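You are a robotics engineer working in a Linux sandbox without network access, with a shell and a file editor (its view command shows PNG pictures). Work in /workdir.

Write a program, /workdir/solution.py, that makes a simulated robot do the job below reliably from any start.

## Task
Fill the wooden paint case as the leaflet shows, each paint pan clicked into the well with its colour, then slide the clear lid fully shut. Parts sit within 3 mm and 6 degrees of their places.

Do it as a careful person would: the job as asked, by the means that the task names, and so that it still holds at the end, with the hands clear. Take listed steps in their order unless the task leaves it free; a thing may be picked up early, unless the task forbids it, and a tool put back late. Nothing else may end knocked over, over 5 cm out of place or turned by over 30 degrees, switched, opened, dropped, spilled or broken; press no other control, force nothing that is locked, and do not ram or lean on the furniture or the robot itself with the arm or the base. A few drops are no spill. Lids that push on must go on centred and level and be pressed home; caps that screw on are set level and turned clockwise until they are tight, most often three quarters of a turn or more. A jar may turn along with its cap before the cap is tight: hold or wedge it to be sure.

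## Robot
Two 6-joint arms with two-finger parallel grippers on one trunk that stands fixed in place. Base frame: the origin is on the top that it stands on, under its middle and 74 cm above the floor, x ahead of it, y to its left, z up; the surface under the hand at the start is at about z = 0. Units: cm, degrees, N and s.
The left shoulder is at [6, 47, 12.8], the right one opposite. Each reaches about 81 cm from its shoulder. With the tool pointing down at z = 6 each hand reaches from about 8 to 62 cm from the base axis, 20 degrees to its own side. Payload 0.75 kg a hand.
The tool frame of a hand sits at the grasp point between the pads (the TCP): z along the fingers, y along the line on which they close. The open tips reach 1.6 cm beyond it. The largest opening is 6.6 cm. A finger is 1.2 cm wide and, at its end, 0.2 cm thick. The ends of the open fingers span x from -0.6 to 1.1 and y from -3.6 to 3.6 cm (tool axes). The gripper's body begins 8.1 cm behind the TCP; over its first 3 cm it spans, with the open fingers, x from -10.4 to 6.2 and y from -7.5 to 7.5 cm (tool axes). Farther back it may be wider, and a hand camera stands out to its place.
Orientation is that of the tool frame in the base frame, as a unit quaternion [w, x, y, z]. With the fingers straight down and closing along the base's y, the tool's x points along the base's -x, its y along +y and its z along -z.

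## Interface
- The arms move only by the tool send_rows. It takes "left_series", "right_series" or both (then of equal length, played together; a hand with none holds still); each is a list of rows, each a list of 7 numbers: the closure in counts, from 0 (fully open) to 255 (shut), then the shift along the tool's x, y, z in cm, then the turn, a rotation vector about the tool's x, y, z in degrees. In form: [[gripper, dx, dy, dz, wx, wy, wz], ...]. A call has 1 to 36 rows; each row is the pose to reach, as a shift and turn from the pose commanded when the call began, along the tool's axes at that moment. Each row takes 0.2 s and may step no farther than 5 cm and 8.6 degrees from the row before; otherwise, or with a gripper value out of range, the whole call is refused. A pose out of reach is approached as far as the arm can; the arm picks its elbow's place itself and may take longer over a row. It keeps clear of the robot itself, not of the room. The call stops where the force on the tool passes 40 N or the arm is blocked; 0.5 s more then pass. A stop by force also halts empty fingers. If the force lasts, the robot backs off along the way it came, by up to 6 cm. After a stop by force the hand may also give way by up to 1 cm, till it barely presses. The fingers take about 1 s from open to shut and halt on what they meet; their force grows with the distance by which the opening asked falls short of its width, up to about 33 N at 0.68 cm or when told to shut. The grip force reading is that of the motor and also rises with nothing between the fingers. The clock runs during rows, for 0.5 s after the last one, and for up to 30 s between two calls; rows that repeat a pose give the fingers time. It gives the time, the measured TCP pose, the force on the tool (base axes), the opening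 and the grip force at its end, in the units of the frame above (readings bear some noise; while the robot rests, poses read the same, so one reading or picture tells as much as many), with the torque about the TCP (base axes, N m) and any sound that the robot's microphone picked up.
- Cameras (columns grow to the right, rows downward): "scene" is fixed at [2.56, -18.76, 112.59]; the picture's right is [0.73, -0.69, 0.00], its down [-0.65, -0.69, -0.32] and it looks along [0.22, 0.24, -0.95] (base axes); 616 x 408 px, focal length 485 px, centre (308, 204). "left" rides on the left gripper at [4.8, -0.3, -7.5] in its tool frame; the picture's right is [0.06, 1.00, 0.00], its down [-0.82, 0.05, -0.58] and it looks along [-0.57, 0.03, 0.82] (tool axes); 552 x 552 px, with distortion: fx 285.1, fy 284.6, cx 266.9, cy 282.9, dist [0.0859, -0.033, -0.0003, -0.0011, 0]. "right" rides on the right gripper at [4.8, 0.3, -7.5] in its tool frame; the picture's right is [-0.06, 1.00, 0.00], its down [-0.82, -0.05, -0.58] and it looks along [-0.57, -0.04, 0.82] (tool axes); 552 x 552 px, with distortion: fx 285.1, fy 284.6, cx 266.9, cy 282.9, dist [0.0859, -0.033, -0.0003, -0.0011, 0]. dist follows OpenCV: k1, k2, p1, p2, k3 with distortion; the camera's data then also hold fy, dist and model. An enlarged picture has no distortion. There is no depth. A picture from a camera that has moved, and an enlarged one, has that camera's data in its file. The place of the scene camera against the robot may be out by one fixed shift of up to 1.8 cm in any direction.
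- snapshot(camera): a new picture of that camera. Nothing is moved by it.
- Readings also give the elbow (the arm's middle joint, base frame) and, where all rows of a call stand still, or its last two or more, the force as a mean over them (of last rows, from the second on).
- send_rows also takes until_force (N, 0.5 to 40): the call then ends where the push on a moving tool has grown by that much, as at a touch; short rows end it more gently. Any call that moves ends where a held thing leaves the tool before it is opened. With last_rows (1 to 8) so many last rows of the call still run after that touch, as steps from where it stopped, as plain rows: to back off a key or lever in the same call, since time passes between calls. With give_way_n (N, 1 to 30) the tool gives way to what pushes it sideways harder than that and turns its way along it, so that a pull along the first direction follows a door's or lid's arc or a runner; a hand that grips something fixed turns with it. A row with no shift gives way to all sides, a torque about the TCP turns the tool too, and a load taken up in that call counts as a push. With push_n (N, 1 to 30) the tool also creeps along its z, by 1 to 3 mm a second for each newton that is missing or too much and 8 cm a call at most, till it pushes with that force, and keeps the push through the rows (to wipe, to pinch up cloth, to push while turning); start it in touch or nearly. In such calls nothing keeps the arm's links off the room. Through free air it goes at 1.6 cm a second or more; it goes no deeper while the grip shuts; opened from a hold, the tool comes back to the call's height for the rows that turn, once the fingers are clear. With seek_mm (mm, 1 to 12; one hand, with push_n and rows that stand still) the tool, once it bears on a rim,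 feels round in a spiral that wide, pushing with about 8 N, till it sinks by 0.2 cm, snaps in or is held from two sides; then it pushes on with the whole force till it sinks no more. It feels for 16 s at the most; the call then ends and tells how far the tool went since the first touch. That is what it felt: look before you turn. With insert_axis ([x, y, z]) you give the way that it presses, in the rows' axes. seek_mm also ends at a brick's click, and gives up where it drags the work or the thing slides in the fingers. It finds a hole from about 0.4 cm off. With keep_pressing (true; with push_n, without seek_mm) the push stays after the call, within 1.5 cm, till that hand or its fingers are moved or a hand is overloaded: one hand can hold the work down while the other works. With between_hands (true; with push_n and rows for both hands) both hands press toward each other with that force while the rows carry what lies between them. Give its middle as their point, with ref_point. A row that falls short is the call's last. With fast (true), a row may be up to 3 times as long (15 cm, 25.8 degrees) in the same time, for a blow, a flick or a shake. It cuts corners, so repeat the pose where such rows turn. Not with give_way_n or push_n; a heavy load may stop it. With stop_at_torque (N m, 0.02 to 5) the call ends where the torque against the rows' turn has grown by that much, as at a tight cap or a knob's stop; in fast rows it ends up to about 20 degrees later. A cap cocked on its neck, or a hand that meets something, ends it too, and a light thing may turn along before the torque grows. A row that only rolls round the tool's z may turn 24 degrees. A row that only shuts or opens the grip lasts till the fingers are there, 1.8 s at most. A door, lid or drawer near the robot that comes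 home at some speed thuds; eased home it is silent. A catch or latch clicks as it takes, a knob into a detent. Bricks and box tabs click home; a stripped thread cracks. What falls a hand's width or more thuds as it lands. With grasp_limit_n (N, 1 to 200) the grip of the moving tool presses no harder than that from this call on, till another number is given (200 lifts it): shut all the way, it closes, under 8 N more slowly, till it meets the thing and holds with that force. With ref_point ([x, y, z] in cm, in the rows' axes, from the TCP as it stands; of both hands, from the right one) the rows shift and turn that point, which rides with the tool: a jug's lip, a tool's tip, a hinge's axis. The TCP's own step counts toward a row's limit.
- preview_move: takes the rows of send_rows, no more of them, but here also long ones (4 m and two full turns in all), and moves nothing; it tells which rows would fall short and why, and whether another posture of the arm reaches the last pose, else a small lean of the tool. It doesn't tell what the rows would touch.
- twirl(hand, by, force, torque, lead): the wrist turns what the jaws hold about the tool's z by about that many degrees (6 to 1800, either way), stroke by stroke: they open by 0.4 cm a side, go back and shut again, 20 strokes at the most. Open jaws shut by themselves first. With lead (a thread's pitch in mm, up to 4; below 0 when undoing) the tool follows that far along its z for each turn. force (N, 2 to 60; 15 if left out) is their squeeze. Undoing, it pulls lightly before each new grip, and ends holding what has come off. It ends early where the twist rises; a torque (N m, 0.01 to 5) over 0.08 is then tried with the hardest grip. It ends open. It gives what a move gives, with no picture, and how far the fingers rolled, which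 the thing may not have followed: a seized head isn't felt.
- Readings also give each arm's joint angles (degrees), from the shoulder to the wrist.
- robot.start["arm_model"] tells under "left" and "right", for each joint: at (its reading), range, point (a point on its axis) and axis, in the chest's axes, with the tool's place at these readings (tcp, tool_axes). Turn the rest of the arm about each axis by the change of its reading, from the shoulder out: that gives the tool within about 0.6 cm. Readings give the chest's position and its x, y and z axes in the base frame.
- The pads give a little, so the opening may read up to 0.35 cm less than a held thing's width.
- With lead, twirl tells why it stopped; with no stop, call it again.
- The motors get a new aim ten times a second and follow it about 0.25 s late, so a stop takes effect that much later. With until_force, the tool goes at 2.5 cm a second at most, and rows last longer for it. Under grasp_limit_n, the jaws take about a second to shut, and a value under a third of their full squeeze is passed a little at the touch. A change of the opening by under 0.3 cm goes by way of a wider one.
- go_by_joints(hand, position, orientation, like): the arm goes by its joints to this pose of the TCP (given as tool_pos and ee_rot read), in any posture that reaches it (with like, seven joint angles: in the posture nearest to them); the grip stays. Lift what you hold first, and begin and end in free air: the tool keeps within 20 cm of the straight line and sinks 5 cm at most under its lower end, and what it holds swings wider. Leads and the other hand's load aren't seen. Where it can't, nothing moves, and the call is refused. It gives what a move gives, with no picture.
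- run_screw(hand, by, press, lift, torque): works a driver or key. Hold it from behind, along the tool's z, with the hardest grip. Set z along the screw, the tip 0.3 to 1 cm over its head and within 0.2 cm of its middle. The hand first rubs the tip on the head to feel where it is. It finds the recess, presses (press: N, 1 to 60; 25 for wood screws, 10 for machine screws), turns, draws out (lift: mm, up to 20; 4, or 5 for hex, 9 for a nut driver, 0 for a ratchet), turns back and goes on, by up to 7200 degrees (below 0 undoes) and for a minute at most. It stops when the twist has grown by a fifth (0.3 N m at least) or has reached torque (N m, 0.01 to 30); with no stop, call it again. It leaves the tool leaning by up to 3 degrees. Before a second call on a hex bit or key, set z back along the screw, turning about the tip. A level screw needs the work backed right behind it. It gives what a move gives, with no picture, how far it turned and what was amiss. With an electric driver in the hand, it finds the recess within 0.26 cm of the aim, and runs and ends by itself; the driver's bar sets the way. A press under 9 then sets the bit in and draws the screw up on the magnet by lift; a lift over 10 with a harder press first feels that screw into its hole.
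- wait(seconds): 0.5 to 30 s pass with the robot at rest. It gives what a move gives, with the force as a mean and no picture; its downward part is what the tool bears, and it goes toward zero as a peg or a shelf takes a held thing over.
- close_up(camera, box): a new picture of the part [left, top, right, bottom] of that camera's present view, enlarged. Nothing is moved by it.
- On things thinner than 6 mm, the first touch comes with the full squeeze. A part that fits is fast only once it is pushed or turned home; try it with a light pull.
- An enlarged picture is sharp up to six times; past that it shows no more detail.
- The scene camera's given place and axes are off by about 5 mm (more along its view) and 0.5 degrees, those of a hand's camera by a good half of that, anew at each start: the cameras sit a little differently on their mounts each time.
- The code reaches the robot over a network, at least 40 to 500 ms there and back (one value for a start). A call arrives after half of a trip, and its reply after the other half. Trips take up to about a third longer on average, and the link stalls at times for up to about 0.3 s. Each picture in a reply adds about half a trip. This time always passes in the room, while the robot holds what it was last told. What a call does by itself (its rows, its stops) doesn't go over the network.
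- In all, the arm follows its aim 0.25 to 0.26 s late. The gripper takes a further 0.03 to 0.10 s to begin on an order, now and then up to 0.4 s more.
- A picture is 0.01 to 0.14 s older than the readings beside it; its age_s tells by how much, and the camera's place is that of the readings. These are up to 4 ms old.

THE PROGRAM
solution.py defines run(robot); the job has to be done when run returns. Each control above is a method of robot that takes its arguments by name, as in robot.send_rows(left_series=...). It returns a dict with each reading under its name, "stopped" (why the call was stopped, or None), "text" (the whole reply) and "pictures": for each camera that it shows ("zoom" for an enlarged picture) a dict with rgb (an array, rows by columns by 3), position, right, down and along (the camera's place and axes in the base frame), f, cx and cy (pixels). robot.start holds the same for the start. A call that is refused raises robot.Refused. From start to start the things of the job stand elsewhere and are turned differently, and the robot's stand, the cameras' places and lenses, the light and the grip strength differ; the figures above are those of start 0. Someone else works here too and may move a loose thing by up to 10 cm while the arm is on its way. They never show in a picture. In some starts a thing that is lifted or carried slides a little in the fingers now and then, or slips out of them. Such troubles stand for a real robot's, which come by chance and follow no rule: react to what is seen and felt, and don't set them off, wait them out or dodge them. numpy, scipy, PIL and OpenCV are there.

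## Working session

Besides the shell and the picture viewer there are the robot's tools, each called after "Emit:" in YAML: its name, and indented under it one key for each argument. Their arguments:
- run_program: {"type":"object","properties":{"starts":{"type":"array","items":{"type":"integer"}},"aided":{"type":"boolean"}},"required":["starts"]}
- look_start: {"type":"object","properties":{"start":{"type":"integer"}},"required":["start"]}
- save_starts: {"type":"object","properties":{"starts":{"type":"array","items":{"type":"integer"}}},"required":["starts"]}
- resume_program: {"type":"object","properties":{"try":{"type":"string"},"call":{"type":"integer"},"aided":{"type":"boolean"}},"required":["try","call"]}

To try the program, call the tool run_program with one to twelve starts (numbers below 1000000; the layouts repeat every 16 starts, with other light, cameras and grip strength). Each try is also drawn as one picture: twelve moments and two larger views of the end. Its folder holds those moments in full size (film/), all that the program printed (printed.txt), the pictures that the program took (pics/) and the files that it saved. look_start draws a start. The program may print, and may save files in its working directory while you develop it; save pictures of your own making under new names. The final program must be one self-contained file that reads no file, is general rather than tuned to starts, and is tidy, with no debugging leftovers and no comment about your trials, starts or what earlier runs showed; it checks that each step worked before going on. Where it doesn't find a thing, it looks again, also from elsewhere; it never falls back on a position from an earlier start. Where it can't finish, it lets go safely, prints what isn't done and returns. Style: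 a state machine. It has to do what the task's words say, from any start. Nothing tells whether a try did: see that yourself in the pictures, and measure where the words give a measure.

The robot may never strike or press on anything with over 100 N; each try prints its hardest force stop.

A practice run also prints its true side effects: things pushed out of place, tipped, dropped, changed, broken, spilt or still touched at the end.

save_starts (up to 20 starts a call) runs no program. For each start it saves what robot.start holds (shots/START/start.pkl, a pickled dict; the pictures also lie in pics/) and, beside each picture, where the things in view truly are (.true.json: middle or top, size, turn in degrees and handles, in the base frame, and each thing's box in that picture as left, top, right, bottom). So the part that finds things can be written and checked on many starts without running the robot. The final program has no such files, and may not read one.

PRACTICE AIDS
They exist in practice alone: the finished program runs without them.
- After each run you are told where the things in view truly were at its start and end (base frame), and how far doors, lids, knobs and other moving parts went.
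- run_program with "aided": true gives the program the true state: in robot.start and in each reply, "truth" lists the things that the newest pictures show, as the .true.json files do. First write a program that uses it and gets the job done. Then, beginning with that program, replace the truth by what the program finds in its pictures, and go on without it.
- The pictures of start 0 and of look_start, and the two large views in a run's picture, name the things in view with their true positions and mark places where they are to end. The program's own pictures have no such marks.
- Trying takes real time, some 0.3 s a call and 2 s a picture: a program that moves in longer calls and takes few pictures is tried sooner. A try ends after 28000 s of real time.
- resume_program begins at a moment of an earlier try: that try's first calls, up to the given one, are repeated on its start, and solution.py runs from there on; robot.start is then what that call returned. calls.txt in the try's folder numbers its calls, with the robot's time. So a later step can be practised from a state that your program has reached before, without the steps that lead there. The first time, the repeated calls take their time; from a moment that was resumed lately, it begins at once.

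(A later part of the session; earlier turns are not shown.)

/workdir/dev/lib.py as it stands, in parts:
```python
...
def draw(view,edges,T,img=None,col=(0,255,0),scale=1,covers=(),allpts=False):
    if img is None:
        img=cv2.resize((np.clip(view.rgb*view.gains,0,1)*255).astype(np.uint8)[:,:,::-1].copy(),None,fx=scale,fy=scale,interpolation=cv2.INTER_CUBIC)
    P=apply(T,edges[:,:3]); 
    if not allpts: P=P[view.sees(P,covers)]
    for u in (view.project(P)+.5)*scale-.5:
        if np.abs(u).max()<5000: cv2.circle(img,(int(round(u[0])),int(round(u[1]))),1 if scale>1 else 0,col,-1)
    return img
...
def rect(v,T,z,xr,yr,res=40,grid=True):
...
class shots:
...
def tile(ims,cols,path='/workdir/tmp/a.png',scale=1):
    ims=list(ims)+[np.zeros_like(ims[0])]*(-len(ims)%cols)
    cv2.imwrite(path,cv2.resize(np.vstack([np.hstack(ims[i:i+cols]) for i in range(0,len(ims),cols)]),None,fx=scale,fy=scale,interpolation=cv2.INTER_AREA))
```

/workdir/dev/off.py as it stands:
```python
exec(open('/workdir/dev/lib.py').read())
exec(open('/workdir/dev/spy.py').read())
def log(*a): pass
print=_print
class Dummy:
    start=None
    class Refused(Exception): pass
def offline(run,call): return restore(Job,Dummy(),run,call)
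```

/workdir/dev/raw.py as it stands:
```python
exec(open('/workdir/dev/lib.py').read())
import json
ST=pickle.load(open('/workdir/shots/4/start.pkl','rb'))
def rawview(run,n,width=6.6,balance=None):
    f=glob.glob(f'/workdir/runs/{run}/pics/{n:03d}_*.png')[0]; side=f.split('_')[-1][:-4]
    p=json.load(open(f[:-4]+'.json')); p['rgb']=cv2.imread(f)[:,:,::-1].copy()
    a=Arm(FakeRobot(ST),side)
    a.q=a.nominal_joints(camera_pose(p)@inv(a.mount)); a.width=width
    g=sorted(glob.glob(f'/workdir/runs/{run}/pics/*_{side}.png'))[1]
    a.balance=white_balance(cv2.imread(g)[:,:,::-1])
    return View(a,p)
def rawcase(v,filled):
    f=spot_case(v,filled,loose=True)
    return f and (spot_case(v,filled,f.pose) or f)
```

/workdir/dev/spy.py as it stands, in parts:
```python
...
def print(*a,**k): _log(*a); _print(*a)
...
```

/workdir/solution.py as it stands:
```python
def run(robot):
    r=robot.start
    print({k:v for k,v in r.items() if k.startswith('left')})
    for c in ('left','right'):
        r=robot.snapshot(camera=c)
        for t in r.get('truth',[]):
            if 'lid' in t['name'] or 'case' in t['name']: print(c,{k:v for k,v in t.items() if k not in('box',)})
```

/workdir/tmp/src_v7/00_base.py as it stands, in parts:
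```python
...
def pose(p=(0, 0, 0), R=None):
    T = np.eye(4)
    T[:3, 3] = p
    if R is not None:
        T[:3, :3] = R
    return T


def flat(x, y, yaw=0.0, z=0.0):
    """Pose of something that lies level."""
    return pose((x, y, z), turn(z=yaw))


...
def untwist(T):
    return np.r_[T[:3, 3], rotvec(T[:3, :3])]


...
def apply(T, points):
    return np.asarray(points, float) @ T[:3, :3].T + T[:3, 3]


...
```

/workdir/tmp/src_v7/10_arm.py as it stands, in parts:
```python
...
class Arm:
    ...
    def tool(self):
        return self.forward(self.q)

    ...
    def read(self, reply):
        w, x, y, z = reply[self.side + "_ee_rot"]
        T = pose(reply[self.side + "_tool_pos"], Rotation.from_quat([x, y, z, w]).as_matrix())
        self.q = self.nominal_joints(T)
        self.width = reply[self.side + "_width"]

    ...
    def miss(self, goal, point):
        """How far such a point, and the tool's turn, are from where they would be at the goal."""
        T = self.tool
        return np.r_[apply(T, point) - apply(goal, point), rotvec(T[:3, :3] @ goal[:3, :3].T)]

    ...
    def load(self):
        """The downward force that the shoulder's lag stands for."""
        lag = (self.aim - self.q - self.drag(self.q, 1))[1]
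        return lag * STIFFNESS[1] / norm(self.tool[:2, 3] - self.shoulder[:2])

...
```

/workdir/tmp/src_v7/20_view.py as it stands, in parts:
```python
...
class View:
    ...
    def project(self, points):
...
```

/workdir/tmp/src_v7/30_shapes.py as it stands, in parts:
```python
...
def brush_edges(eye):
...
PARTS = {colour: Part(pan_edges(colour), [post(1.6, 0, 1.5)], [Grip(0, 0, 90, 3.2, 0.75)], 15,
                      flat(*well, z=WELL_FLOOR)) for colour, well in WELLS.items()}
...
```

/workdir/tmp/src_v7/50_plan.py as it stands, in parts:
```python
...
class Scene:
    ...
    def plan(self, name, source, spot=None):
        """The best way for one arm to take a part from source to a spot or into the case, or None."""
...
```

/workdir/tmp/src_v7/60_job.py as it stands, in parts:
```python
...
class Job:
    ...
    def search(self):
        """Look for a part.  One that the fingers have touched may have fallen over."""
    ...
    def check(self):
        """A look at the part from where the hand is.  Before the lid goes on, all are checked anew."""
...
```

View /workdir/tmp/a.png

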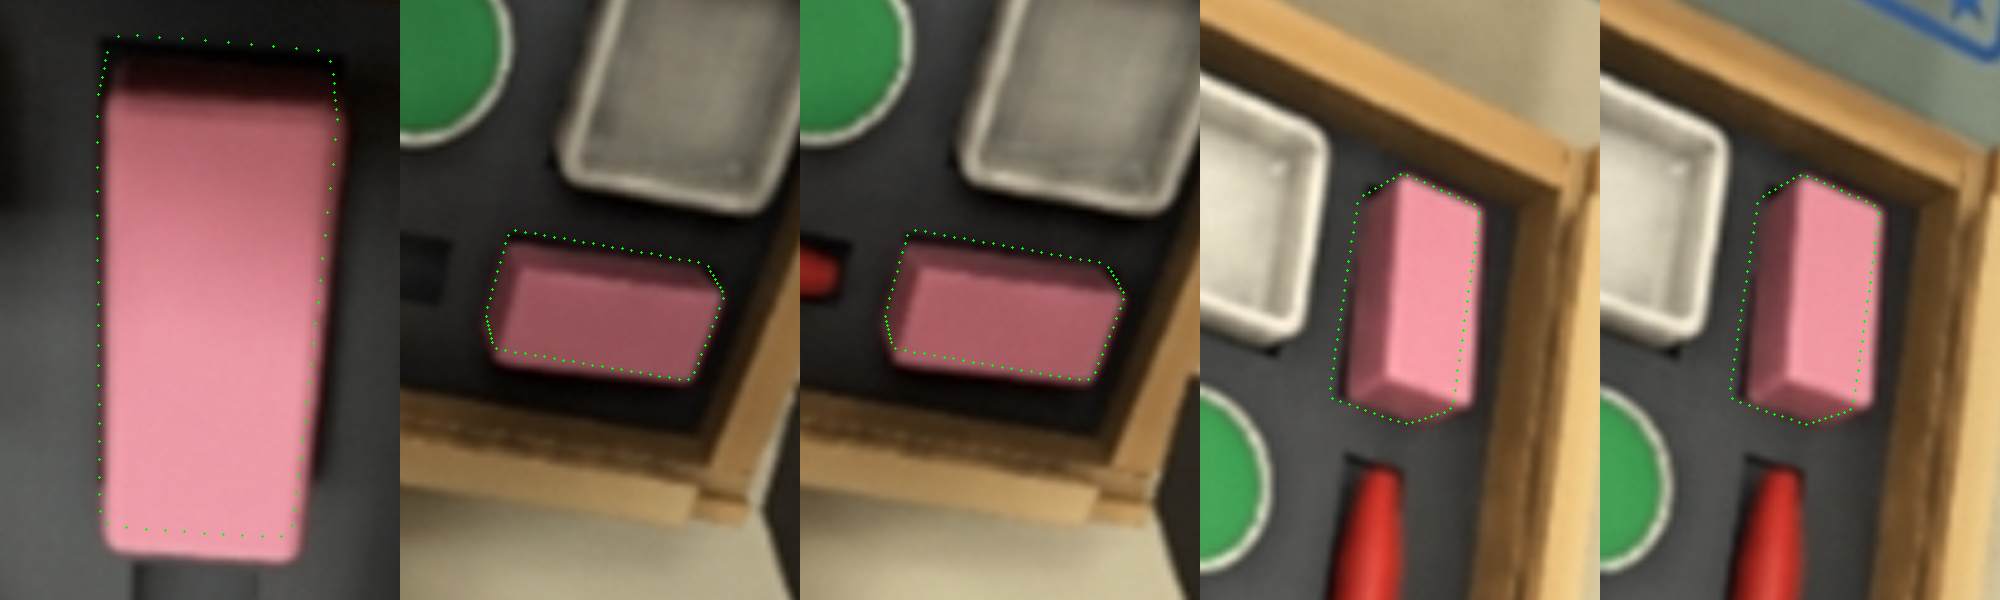

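```bash
cd /workdir && cat > tmp/t18.py <<'E'
import glob,re,numpy as np,collections
half=dict(eraser=(2.1,1),palette=(2,4.3),brush=(7,.6))
R=collections.defaultdict(list)
for f in sorted(glob.glob('/workdir/runs/0*/log.txt')):
    run=f.split('/')[-2]
    if int(run[:3])<18: continue
    truth={}
    for l in open(f):
        m=re.search(r'truth (\w+) \[(.*?)\] yaw (\S+) tilt (\d+) (\[.*?\])',l)
        if m: truth[m[1]]=(m[2].split(),m[4],m[5])
        m=re.search(r'^(\S+) seated (\w+) \[(.*?)\] (\S+) (\d+)(?: rise (\S+))?',l)
        if m:
            e=np.array(m[3].split(),float); n=m[2]; k=n if n in half or n=='lid' else 'pan'
            hx,hy=half.get(n,(0,0)); a=abs(np.radians(e[5]))
            R[k].append((max(abs(e[0])+hy*a,abs(e[1])+hx*a),float(m[6] or 0),float(m[4]),int(m[5]),run,m[1],e[[0,1,5]],truth.get(n)))
for k,r in R.items():
    a=np.array([x[:4] for x in r]); print('==',k,len(r),np.percentile(a[:,0],[50,90,97]).round(2),np.percentile(a[:,1],[50,90,97]),np.percentile(a[:,2],[1,5,50]),np.percentile(a[:,3],[1,5,50]))
    for x in r:
        if x[0]>dict(brush=.22,lid=.16).get(k,.14) or x[1]>.16 or x[2]<.8: print('  ',round(x[0],2),*x[1:])
E
python3 tmp/t18.py
```

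```text
== pan 638 [0.02 0.03 0.04] [0. 0. 0.] [0.8485 1.     1.    ] [32. 48. 48.]
   0.01 0.0 0.75 36 020_start19 340/185 [-0.01  0.01  0.  ] (['-0.08', '-0.01', '2.5'], '0', '[1.7, 3.2]')
   0.01 0.0 0.69 33 028_start52 430/330 [0.01 0.01 0.  ] (['-0.', '-0.', '2.5'], '0', '[1.7, 3.2]')
   0.0 0.0 0.58 28 031_start65 168/99 [ 0. -0.  0.] (['-0.08', '0.05', '2.5'], '0', '[1.7, 3.2]')
   0.03 0.0 0.67 32 031_start65 171/101 [-0.03 -0.01  0.  ] (['-0.08', '0.05', '2.5'], '0', '[1.7, 3.2]')
   0.04 0.0 0.75 36 031_start65 541/348 [-0.03  0.04 -0.  ] (['0.01', '0.02', '2.5'], '0', '[1.7, 3.2]')
== palette 109 [0.07 0.11 0.14] [0.     0.032  0.4092] [0.7048 0.844  0.98  ] [115. 124. 168.]
   0.17 0.5 0.59 105 020_start20 363/272 [-0.15  0.06  0.21] (['0.', '0.1', '2.7'], '7', '[1.7, 3.7]')
   0.06 0.45 0.92 166 020_start20 368/274 [0.01 0.05 0.18] (['0.', '0.1', '2.7'], '7', '[1.7, 3.7]')
   0.06 0.28 0.76 124 020_start20 380/278 [-0.01  0.06  0.06] (['0.', '0.1', '2.7'], '7', '[1.7, 3.7]')
   0.11 0.51 0.7 115 020_start20 408/290 [0.03 0.1  0.22] (['0.', '0.1', '2.7'], '7', '[1.7, 3.7]')
   0.37 0.49 0.76 135 022_start36 776/519 [ 0.26 -0.02 -1.44] (['0.1', '-0.', '2.7'], '7', '[1.7, 3.7]')
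   0.15 0.12 0.86 143 028_start52 430/330 [ 0.06 -0.13  0.45] (['0.', '-0.', '2.5'], '0', '[1.7, 3.2]')
   0.05 -0.05 0.78 124 029_start17 625/410 [-0.04  0.04 -0.13] (['-0.03', '-0.02', '2.5'], '0', '[1.7, 3.2]')
   0.15 -0.09 0.99 165 029_start29 540/393 [ 0.02 -0.14 -0.25] (['0.05', '0.04', '2.5'], '0', '[1.7, 3.2]')
== eraser 103 [0.08 0.1  0.12] [0.   0.1  0.19] [0.9  0.95 1.  ] [18. 21. 39.]
   0.24 0.19 1.0 40 022_start38 436/334 [-0.06  0.19  1.34] (['0.14', '0.14', '3.'], '0', '[2.2, 3.7]')
   0.05 0.32 0.9 36 022_start38 442/336 [ 0.04 -0.03  0.32] (['0.14', '0.14', '3.'], '0', '[2.2, 3.7]')
   0.44 0.09 1.0 39 022_start38 453/340 [0.43 0.22 0.36] (['0.14', '0.14', '3.'], '0', '[2.2, 3.7]')
   0.26 0.4 0.9 36 022_start38 476/352 [0.03 0.23 0.81] (['0.14', '0.14', '3.'], '0', '[2.2, 3.7]')
   0.0 0.0 0.0 0 028_start53 411/320 [-0.  0. -0.] (['0.', '0.', '2.5'], '0', '[1.7, 3.2]')
   0.07 0.2 1.0 57 029_start17 652/426 [ 0.03  0.07 -0.01] (['0.03', '0.03', '2.5'], '0', '[1.7, 3.2]')
   0.07 0.19 1.0 57 029_start17 696/458 [ 0.04  0.07 -0.13] (['0.03', '0.03', '2.5'], '0', '[1.7, 3.2]')
   0.07 0.19 1.0 58 031_start68 411/318 [-0.07  0.06  0.21] (['-0.1', '0.1', '2.5'], '0', '[1.7, 3.2]')
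== brush 94 [0.11 0.29 0.79] [0. 0. 0.] [0.7995 0.87   0.97  ] [ 78.79 102.95 127.  ]
   0.23 0.0 0.95 126 020_start16 604/527 [ 0.23 -0.01  0.18] (['0.19', '-0.05', '2.5'], '0', '[2.0, 3.1]')
   0.22 0.0 0.96 129 028_start45 461/359 [ 0.07 -0.15  0.59] (['0.04', '-0.', '2.5'], '0', '[2.0, 3.1]')
   0.61 0.0 0.89 76 028_start45 499/378 [ 0.61 -0.06  0.12] (['0.04', '-0.', '2.5'], '0', '[2.0, 3.1]')
   0.24 0.0 0.82 108 028_start45 716/531 [ 0.17 -0.17  0.57] (['0.14', '-0.02', '2.5'], '0', '[2.0, 3.1]')
   0.78 0.0 0.93 126 028_start49 617/381 [ 0.78 -0.11 -0.1 ] (['0.01', '-0.05', '2.5'], '0', '[2.0, 3.1]')
   0.88 0.0 1.0 118 028_start49 626/384 [ 0.88 -0.11  0.02] (['0.01', '-0.05', '2.5'], '0', '[2.0, 3.1]')
   0.23 0.0 1.0 118 028_start51 455/322 [0.23 0.09 0.18] (['0.17', '0.11', '2.5'], '0', '[2.0, 3.1]')
   0.24 0.0 0.96 130 028_start51 459/324 [0.24 0.09 0.43] (['0.17', '0.11', '2.5'], '0', '[2.0, 3.1]')
   0.69 0.0 0.91 104 029_start17 540/363 [ 0.69 -0.14  0.04] (['0.02', '-0.11', '2.6'], '9', '[1.9, 3.2]')
   0.67 0.0 0.66 89 029_start17 548/366 [ 0.67 -0.08 -0.18] (['0.02', '-0.11', '2.6'], '9', '[1.9, 3.2]')
   0.32 0.0 0.97 126 029_start46 662/468 [-0.32 -0.08 -0.05] (['-0.42', '-0.06', '2.5'], '36', '[1.7, 3.4]')
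   0.39 0.0 0.96 129 029_start46 665/470 [-0.39 -0.09 -0.06] (['-0.42', '-0.06', '2.5'], '36', '[1.7, 3.4]')
   0.28 0.0 0.97 131 029_start46 677/474 [-0.28 -0.13 -0.32] (['-0.42', '-0.06', '2.5'], '36', '[1.7, 3.4]')
   0.81 0.0 0.96 129 029_start49 597/360 [ 0.81 -0.1  -0.11] (['-0.09', '-0.05', '2.5'], '0', '[2.0, 3.1]')
   0.84 0.0 1.0 117 029_start49 606/363 [ 0.84 -0.1   0.02] (['-0.09', '-0.05', '2.5'], '0', '[2.0, 3.1]')
   0.29 0.0 0.96 130 031_start62 511/391 [-0.29 -0.03 -0.02] (['-0.23', '-0.01', '2.5'], '0', '[2.0, 3.1]')
== lid 37 [0.06 0.09 0.3 ] [0. 0. 0.] [0.3036 0.606  0.94  ] [138.44 207.4  359.  ]
   0.31 0.0 0.31 141 022_start33 927/617 [-0.04 -0.31 -0.  ] (['14.77', '-0.74', '3.9'], '14', '[0.0, 7.8]')
   0.66 0.0 0.3 137 022_start33 935/620 [-0.66 -0.43 -0.04] (['14.77', '-0.74', '3.9'], '14', '[0.0, 7.8]')
   0.07 0.0 0.68 224 029_start17 751/498 [-0.02  0.07 -0.1 ] (['0.08', '0.07', '4.5'], '0', '[3.4, 5.5]')
   0.07 0.0 0.79 359 031_start68 588/429 [-0.02  0.07  0.1 ] (['-0.05', '0.1', '4.5'], '0', '[3.4, 5.5]')
```

```bash
cd /workdir && cat > tmp/t19.py <<'E'
import glob,re,numpy as np,pickle
np.set_printoptions(suppress=True,precision=2,linewidth=200)
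for f in sorted(glob.glob('/workdir/runs/0*/log.txt')):
    run=f.split('/')[-2]
    if int(run[:3])<20: continue
    on=False
    for l in open(f):
        if 'plan brush' in l: on='False' in l; H=[]; plan=l.split(); part=None; miss=None
        if not on: continue
        g=lambda: np.array(re.search(r'\[(.*?)\]',l)[1].split(),float)
        if ' part [' in l: part=g()
        if ' held [' in l: H.append(g()); call=l.split()[0].split('/')[1]
        if ' left ' in l and 'plan' not in l and '[' in l and 'Trouble' not in l: miss=g()
        if 'truth brush' in l and H: t=g()
        if 'seated brush' in l and H:
            C=pickle.load(open(f.replace('log.txt','check.pkl'),'rb'))
            c=[c for c in C if c<=int(call) and C[c]['state']=='insert'][-1]; hold=C[c]['job']['hold']
            s=np.sign(hold[0,0])
            print(run,call,plan[3],'pitch',plan[plan.index('pitch')+1],'dir',s,'part',part[[0,2]],'held',np.sum(H,0)[[0,2,4]],'along',round(s*np.sum(H,0)[0],2),'seated',g()[0],'truth',t[0],'miss',miss[:2]); on=False
E
python3 tmp/t19.py
```

```text
020_start16 513 left pitch 0 dir 1.0 part [ 0.23 -0.06] held [ 0.01  0.   -0.77] along 0.01 seated 0.18 truth 0.19 miss [0.03 0.17]
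020_start18 437 left pitch 0 dir -1.0 part [ 0.15 -0.14] held [ 0.01  0.11 -0.51] along -0.01 seated 0.04 truth 0.06 miss [-0.01  0.03]
020_start20 426 right pitch 12 dir 1.0 part [-0.02 -0.08] held [ 0.1   0.09 -0.29] along 0.1 seated 0.03 truth 0.1 miss [-0.02 -0.04]
020_start21 327 left pitch 0 dir -1.0 part [ 0.05 -0.08] held [-0.01 -0.02  0.03] along 0.01 seated -0.07 truth -0.07 miss [0.07 0.03]
020_start22 308 right pitch 12 dir 1.0 part [ 0.36 -0.09] held [0.08 0.   0.47] along 0.08 seated 0.02 truth 0.13 miss [-0.02 -0.03]
020_start25 332 left pitch 0 dir 1.0 part [-0.07 -0.06] held [ 0.03  0.05 -1.52] along 0.03 seated -0.2 truth -0.16 miss [0.  0.1]
020_start27 333 left pitch 0 dir 1.0 part [ 0.07 -0.07] held [0.02 0.19 3.25] along 0.02 seated 0.0 truth 0.02 miss [ 0.   -0.01]
020_start30 353 right pitch 0 dir 1.0 part [-0.12 -0.08] held [ 0.   -0.01  0.83] along 0.0 seated 0.02 truth 0.03 miss [0.05 0.04]
022_start32 450 left pitch 0 dir 1.0 part [ 0.17 -0.08] held [-0.01  0.04 -0.79] along -0.01 seated 0.02 truth -0.02 miss [ 0.07 -0.04]
022_start33 425 right pitch 0 dir 1.0 part [-0.26 -0.1 ] held [0.01 0.14 0.24] along 0.01 seated -0.03 truth -0.08 miss [-0.01 -0.1 ]
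022_start35 381 left pitch -12 dir -1.0 part [ 0.1  -0.05] held [-0.03 -0.01 -0.05] along 0.03 seated -0.05 truth -0.13 miss [-0.01  0.06]
022_start36 642 right pitch 12 dir 1.0 part [-0.02 -0.08] held [ 0.04 -0.03 -0.26] along 0.04 seated -0.08 truth -0.0 miss [0.04 0.07]
022_start37 369 left pitch 0 dir -1.0 part [ 0.02 -0.07] held [-0.04 -0.16  0.79] along 0.04 seated 0.0 truth -0.0 miss [ 0.01 -0.01]
022_start38 451 left pitch 0 dir 1.0 part [-0.01 -0.12] held [-0.02  0.29 -1.18] along -0.02 seated 0.01 truth 0.08 miss [-0.03  0.01]Traceback (most recent call last):
  File "/workdir/tmp/t19.py", line 13, in <module>
    if ' left ' in l and 'plan' not in l and '[' in l and 'Trouble' not in l: miss=g()
                                                                                   ~^^
  File "/workdir/tmp/t19.py", line 10, in <lambda>
    g=lambda: np.array(re.search(r'\[(.*?)\]',l)[1].split(),float)
              ~~~~~~~~^^^^^^^^^^^^^^^^^^^^^^^^^^^^^^^^^^^^^^^^^^^^
ValueError: could not convert string to float: "'stopped"
```

```bash
cd /workdir && sed -i "s/if ' left ' in l and 'plan' not in l and '\[' in l and 'Trouble' not in l/if l.split()[1]=='left'/" tmp/t19.py && python3 tmp/t19.py | tail -n +15
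```

```text
028_start43 338 left pitch 0 dir 1.0 part [-0.06 -0.08] held [ 0.07  0.19 -1.31] along 0.07 seated -0.06 truth 0.01 miss [ 0.08 -0.07]
028_start44 326 right pitch 12 dir 1.0 part [ 0.02 -0.1 ] held [-0.01  0.14  3.19] along -0.01 seated -0.05 truth -0.03 miss [0.04 0.  ]
028_start45 348 left pitch 0 dir -1.0 part [ 0.11 -0.12] held [-0.01  0.15 -1.07] along 0.01 seated 0.08 truth 0.04 miss [ 0.05 -0.06]
028_start45 503 left pitch -12 dir -1.0 part [-0.15 -0.26] held [ 0.03  0.02 -1.67] along -0.03 seated 0.16 truth 0.14 miss [ 0.08 -0.1 ]
028_start46 375 right pitch 0 dir 1.0 part [ 0.02 -0.08] held [ 0.01 -0.05  1.23] along 0.01 seated 0.07 truth 0.15 miss [ 0.03 -0.04]
028_start47 357 left pitch 0 dir -1.0 part [ 0.18 -0.14] held [-0.06 -0.02  0.71] along 0.06 seated 0.04 truth 0.09 miss [ 0.09 -0.05]
028_start49 350 right pitch 0 dir 1.0 part [ 0.03 -0.09] held [-0.03  0.16 -0.93] along -0.03 seated -0.01 truth 0.01 miss [-0.03 -0.1 ]
028_start51 304 left pitch 0 dir -1.0 part [ 0.12 -0.07] held [-0.05 -0.06  0.04] along 0.05 seated 0.23 truth 0.17 miss [ 0.07 -0.24]
028_start52 320 right pitch 12 dir 1.0 part [-0.02 -0.09] held [ 0.   -0.11  1.15] along 0.0 seated -0.12 truth -0.1 miss [-0.1   0.07]
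028_start53 310 left pitch 0 dir -1.0 part [ 0.09 -0.07] held [ 0.03 -0.09  0.38] along -0.03 seated -0.12 truth -0.1 miss [0.01 0.14]
029_start17 332 right pitch 0 dir 1.0 part [-0.06 -0.1 ] held [ 0.02  0.21 -0.53] along 0.02 seated -0.03 truth 0.02 miss [-0.01 -0.03]
029_start17 438 left pitch -12 dir 1.0 part [-0.22 -0.02] held [ 0.22 -0.07 -2.54] along 0.22 seated -0.09 truth -0.06 miss [ 0.09 -0.06]
029_start29 436 left pitch 0 dir -1.0 part [ 0.14 -0.11] held [ 0.    0.24 -1.1 ] along -0.0 seated -0.02 truth -0.15 miss [-0.1   0.03]
029_start31 325 left pitch 0 dir -1.0 part [ 0.07 -0.1 ] held [-0.1   0.04  0.5 ] along 0.1 seated -0.06 truth -0.01 miss [-0.    0.08]
029_start44 319 left pitch 0 dir -1.0 part [ 0.13 -0.08] held [-0.06 -0.07  0.51] along 0.06 seated 0.04 truth -0.0 miss [ 0.02 -0.01]
029_start45 392 left pitch 0 dir -1.0 part [ 0.06 -0.11] held [-0.02  0.1  -0.07] along 0.02 seated 0.04 truth -0.02 miss [ 0.09 -0.02]
029_start46 444 right pitch 0 dir 1.0 part [ 0.14 -0.08] held [ 0.28 -0.14 -1.53] along 0.28 seated -0.32 truth -0.42 miss [0.09 0.04]
029_start46 510 left pitch 12 dir -1.0 part [-0.03 -0.06] held [-0.05 -0.13  0.16] along 0.05 seated -0.03 truth -0.1 miss [-0.05 -0.  ]
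029_start49 330 right pitch 0 dir 1.0 part [ 0.08 -0.1 ] held [ 0.03  0.13 -1.65] along 0.03 seated -0.04 truth -0.09 miss [0.03 0.05]
029_start49 418 left pitch 12 dir -1.0 part [-0.02 -0.08] held [-0.02 -0.11  0.37] along 0.02 seated 0.07 truth 0.07 miss [-0.01 -0.06]
029_start50 341 left pitch 0 dir -1.0 part [ 0.02 -0.1 ] held [0.06 0.02 0.32] along -0.06 seated -0.11 truth -0.14 miss [ 0.1  -0.09]
031_start62 380 right pitch 0 dir 1.0 part [-0.03 -0.09] held [ 0.3  -0.09 -1.44] along 0.3 seated -0.21 truth -0.23 miss [-0.04 -0.03]
031_start64 315 left pitch 0 dir 1.0 part [ 0.08 -0.08] held [ 0.21 -0.1  -1.36] along 0.21 seated -0.2 truth -0.22 miss [-0.1  -0.02]
031_start65 318 right pitch 0 dir 1.0 part [-0.06 -0.08] held [ 0.01  0.13 -1.38] along 0.01 seated -0.08 truth -0.16 miss [ 0.05 -0.  ]
031_start68 359 left pitch 0 dir 1.0 part [-0.16 -0.06] held [ 0.24 -0.14 -2.25] along 0.24 seated -0.1 truth -0.1 miss [ 0.06 -0.09]
```

```bash
cd /workdir && cat > tmp/t20.py <<'E'
exec(open('/workdir/dev/off.py').read())
ims=[]
for run,call in (('031_start62',380),('031_start64',315),('031_start68',359),('031_start65',318),('029_start49',330)):
    C=pickle.load(open(f'runs/{run}/check.pkl','rb')); S=shots(run)
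    c=[c for c in C if c<=call and C[c]['state']=='carry'][-1]; hold=C[c]['job']['hold']
    k=[k for k in S if k>c][0]; v=S[k]
    f=v.fit(brush_edges,v.tool@hold,IN_HAND,12,frame=v.tool@pose(PAD))
    print(run,untwist(hold),untwist(inv(v.tool)@f.pose),f.score,v.width)
    for T in (v.tool@hold,f.pose):
        im=draw(v,brush_edges(apply(inv(T),v.eye)),T,scale=6)
        u=(v.project(apply(T,[(-4,0,.6)]))[0]*6).astype(int)
        ims.append(im[u[1]-500:u[1]+300,u[0]-100*2:u[0]+200])
tile(ims[::2]+ims[1::2],5)
E
python3 tmp/t20.py
```

```text
031_start62 [   0.18   -0.      1.84 -179.95   -0.4    -0.07] [   0.45   -0.      1.75 -179.8    -0.17   -1.98] 0.9746835443037974 1.12
031_start64 [  0.14  -0.     1.8  179.86  -0.11   1.35] [  0.23   0.01   1.77 179.65   0.22   3.13] 0.9753086419753086 1.12
031_start68 [   0.03   -0.      1.89 -180.     -0.1    -0.81] [  0.21   0.     1.75 179.63   0.14   3.35] 0.987012987012987 1.1
031_start65 [  0.07  -0.     1.84 179.92  -0.11   0.49] [   0.05   -0.      1.95 -179.58    0.35   -1.56] 1.0 1.1
029_start49 [  0.14  -0.     1.98 179.91   0.17   0.38] [  0.13   0.     2.11 179.89   0.51   2.57] 1.0 1.09
```

View /workdir/tmp/a.png

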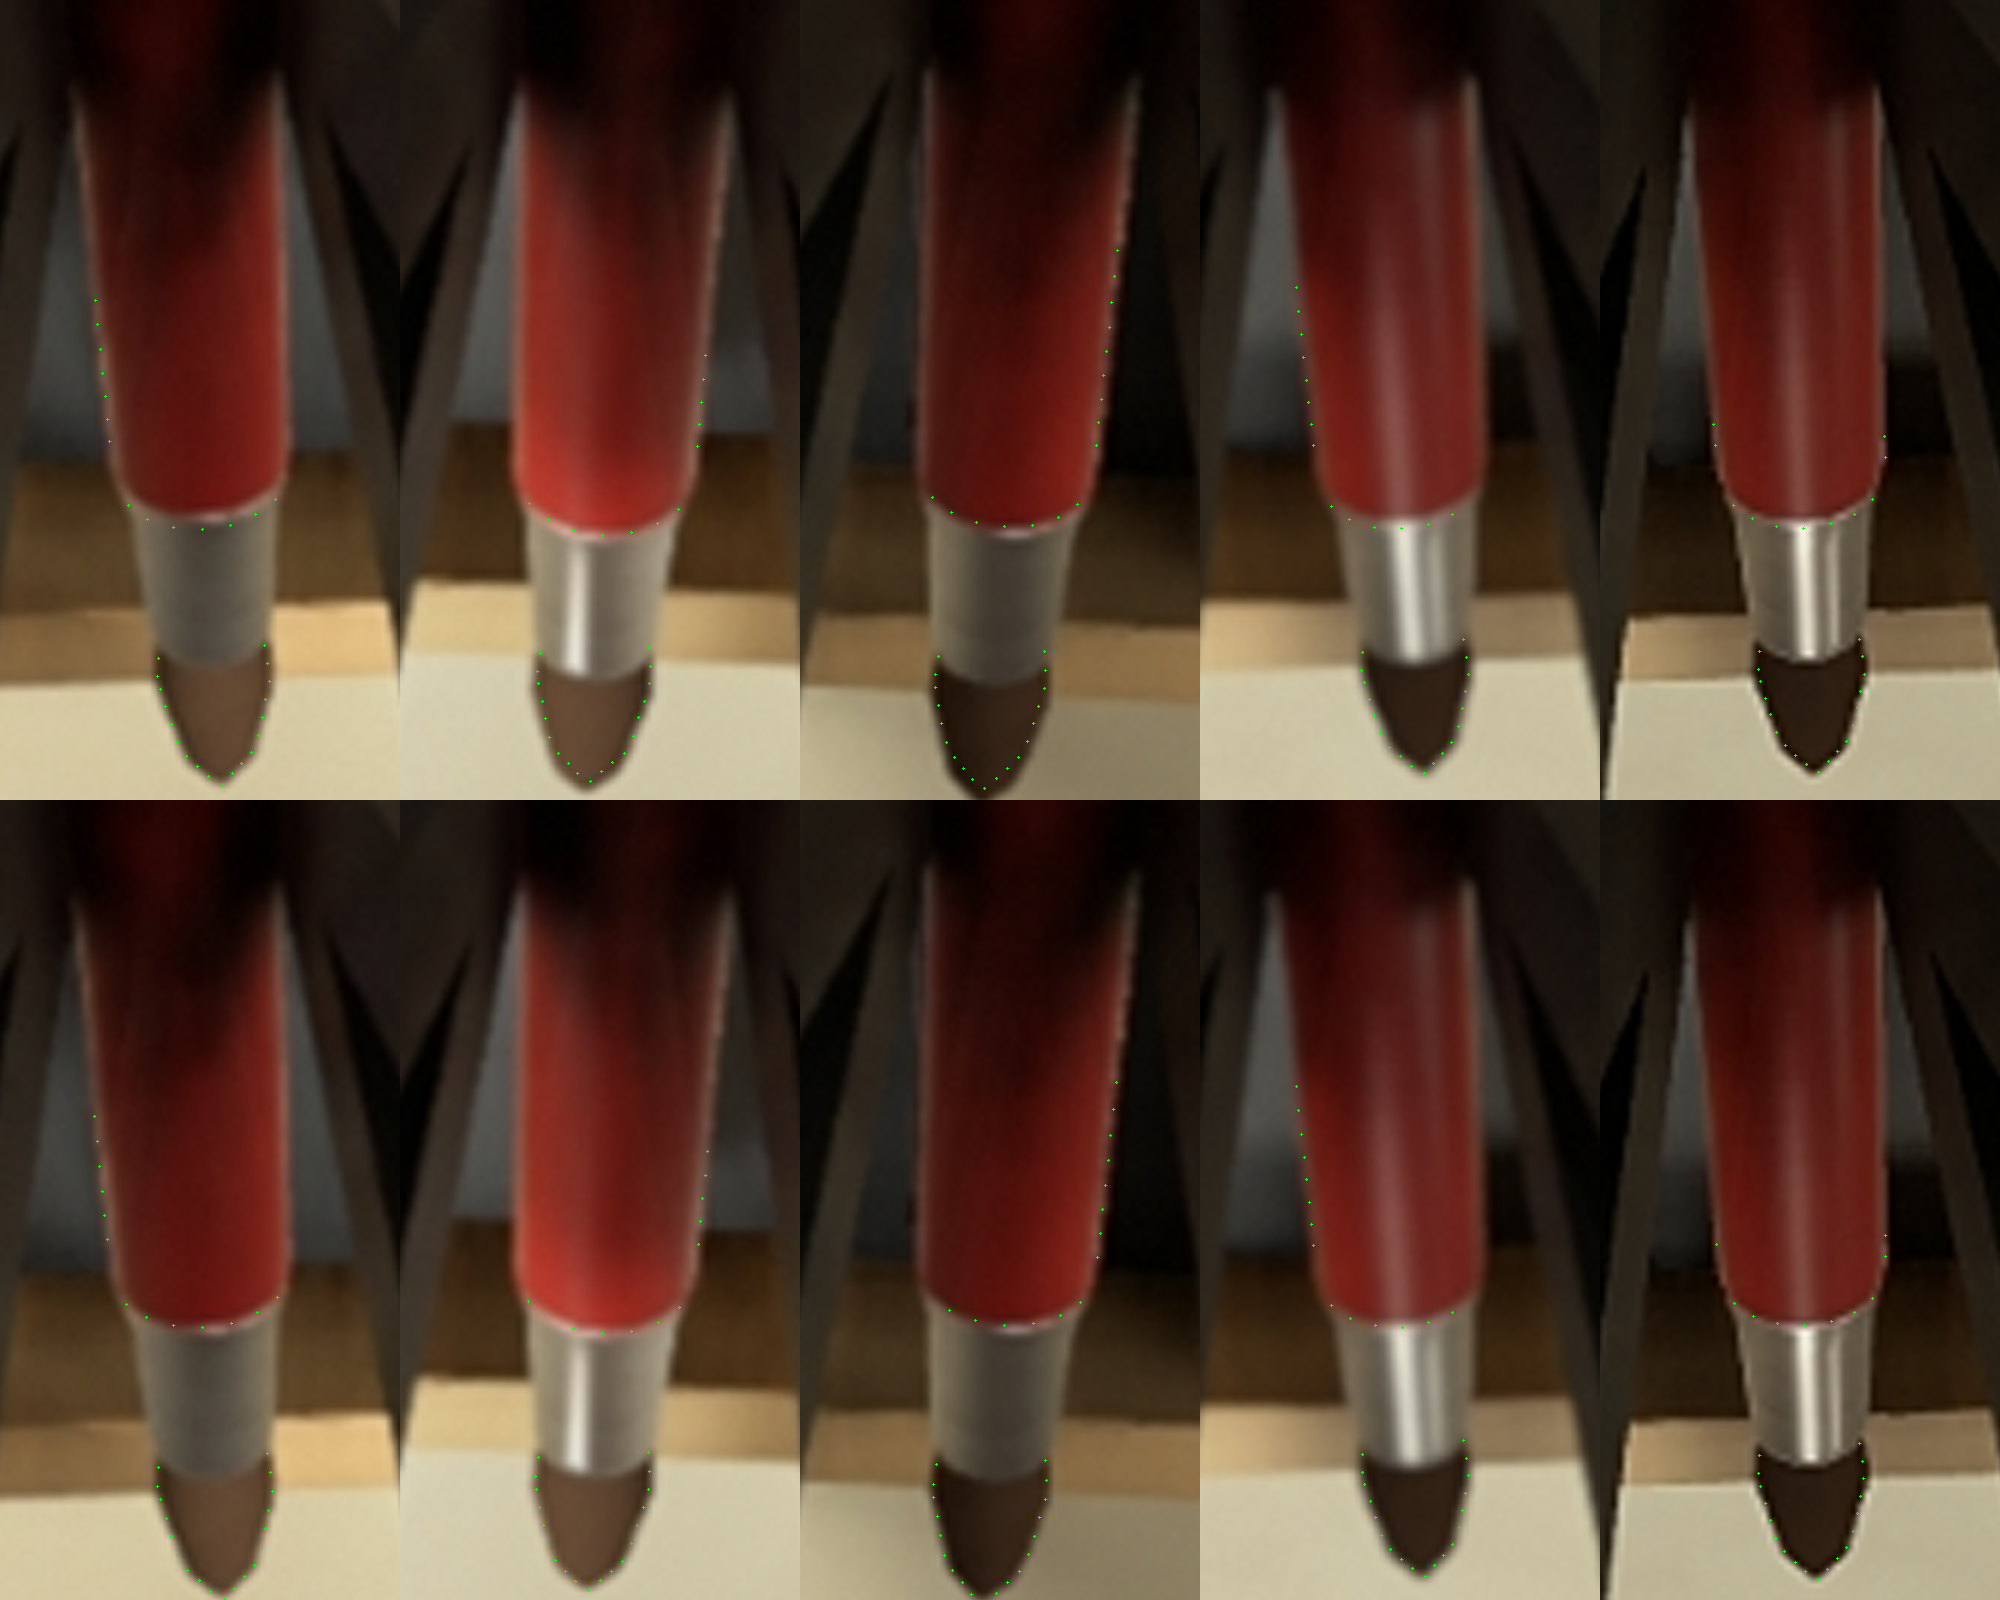

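```bash
cd /workdir && grep -n -A1 'PARTS\["brush"\]' tmp/src_v6/30_shapes.py; cat > tmp/t21.py <<'E'
exec(open('/workdir/dev/raw.py').read())
ims=[]
for n,z in ((359,2.2),(359,2.8),(362,2.2),(362,2.8),(384,2.5)):
    v=rawview('030_start64',n); filled=set(PARTS)-{'lid'}-({'brush'} if n<380 else set())
    f=rawcase(v,filled)
    ims.append(rect(v,f.pose@flat(-2.8,-4.9),z,(-8,8),(-1.5,1.5),res=100)); print(apply(inv(f.pose@flat(-2.8,-4.9)),v.eye))
ims=[np.clip(im*1.8,0,255).astype(np.uint8) for im in ims]
tile(ims,1)
E
python3 tmp/t21.py
```

```text
130:PARTS["brush"] = Part(brush_edges, [box((-7, 7), (-0.6, 0.6), (0, 1.2))],
131-                      [Grip(1.5, 0, 90, 1.2, 0.28), Grip(-0.8, 0, 90, 1.2, 0.28)], 360, flat(-2.8, -4.9, z=1.9))
[16.72 -0.   15.62]
[16.72 -0.   15.62]
[ 2.22 10.81 29.02]
[ 2.22 10.81 29.02]
[ 4.44  0.25 16.62]
```

View /workdir/tmp/a.png

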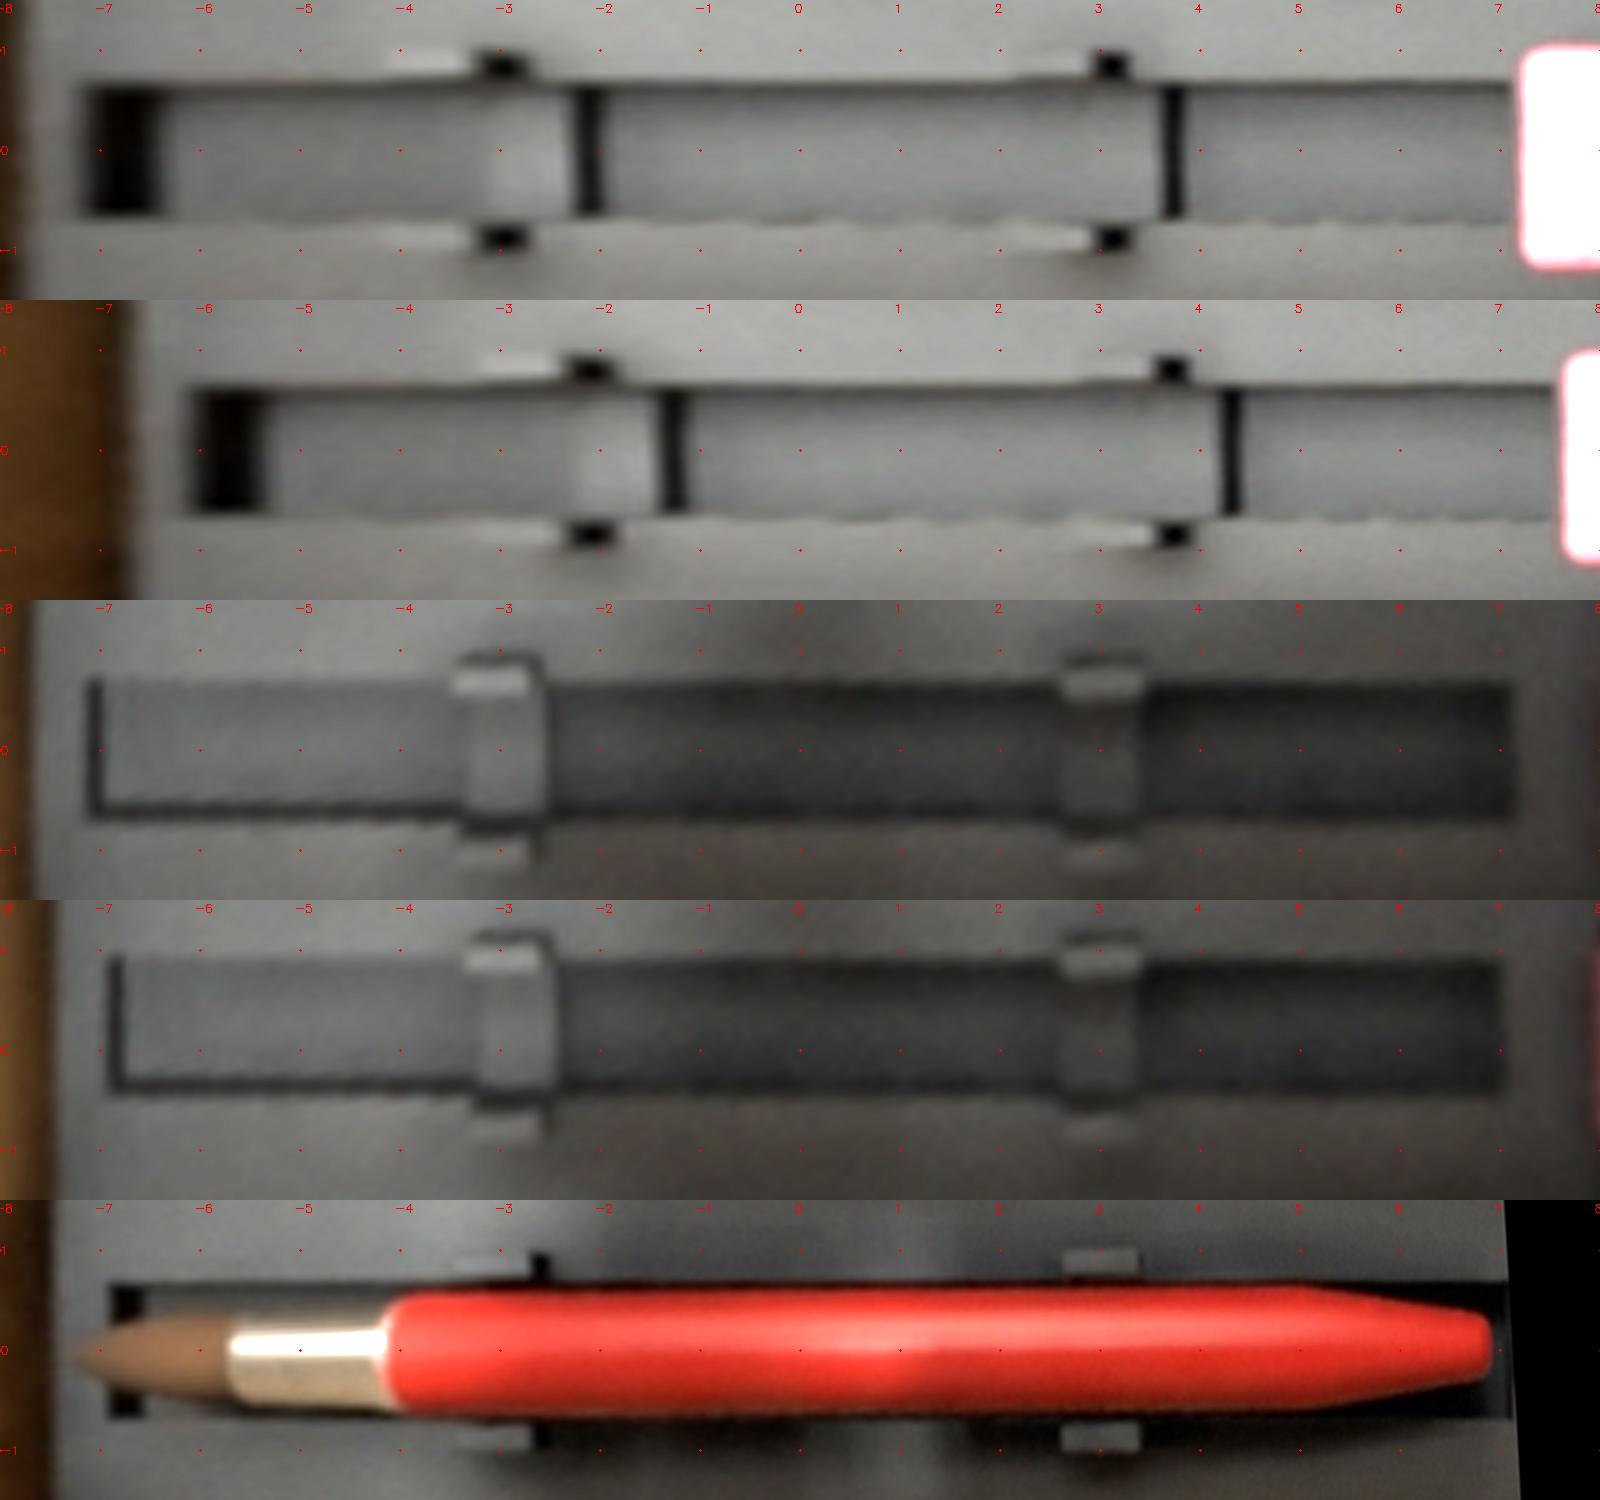

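```bash
cd /workdir && dev/build.sh && cmp solution.py tmp/final_v2.py && echo same && wc -l src/*.py && cat dev/build.sh
```

```text
same
   158 src/00_base.py
   333 src/10_arm.py
   284 src/20_view.py
   171 src/30_shapes.py
   199 src/40_find.py
   332 src/50_plan.py
   619 src/60_job.py
  2096 total
#!/bin/bash
# usage: build.sh [dev files...]  -> solution.py ; no args: final build (strips #dev lines)
cd /workdir
if [ $# -eq 0 ]; then cat src/*.py | grep -v '#dev$' > solution.py; else cat src/*.py "$@" > solution.py; fi
python3 -c "import ast;ast.parse(open('solution.py').read())"
```

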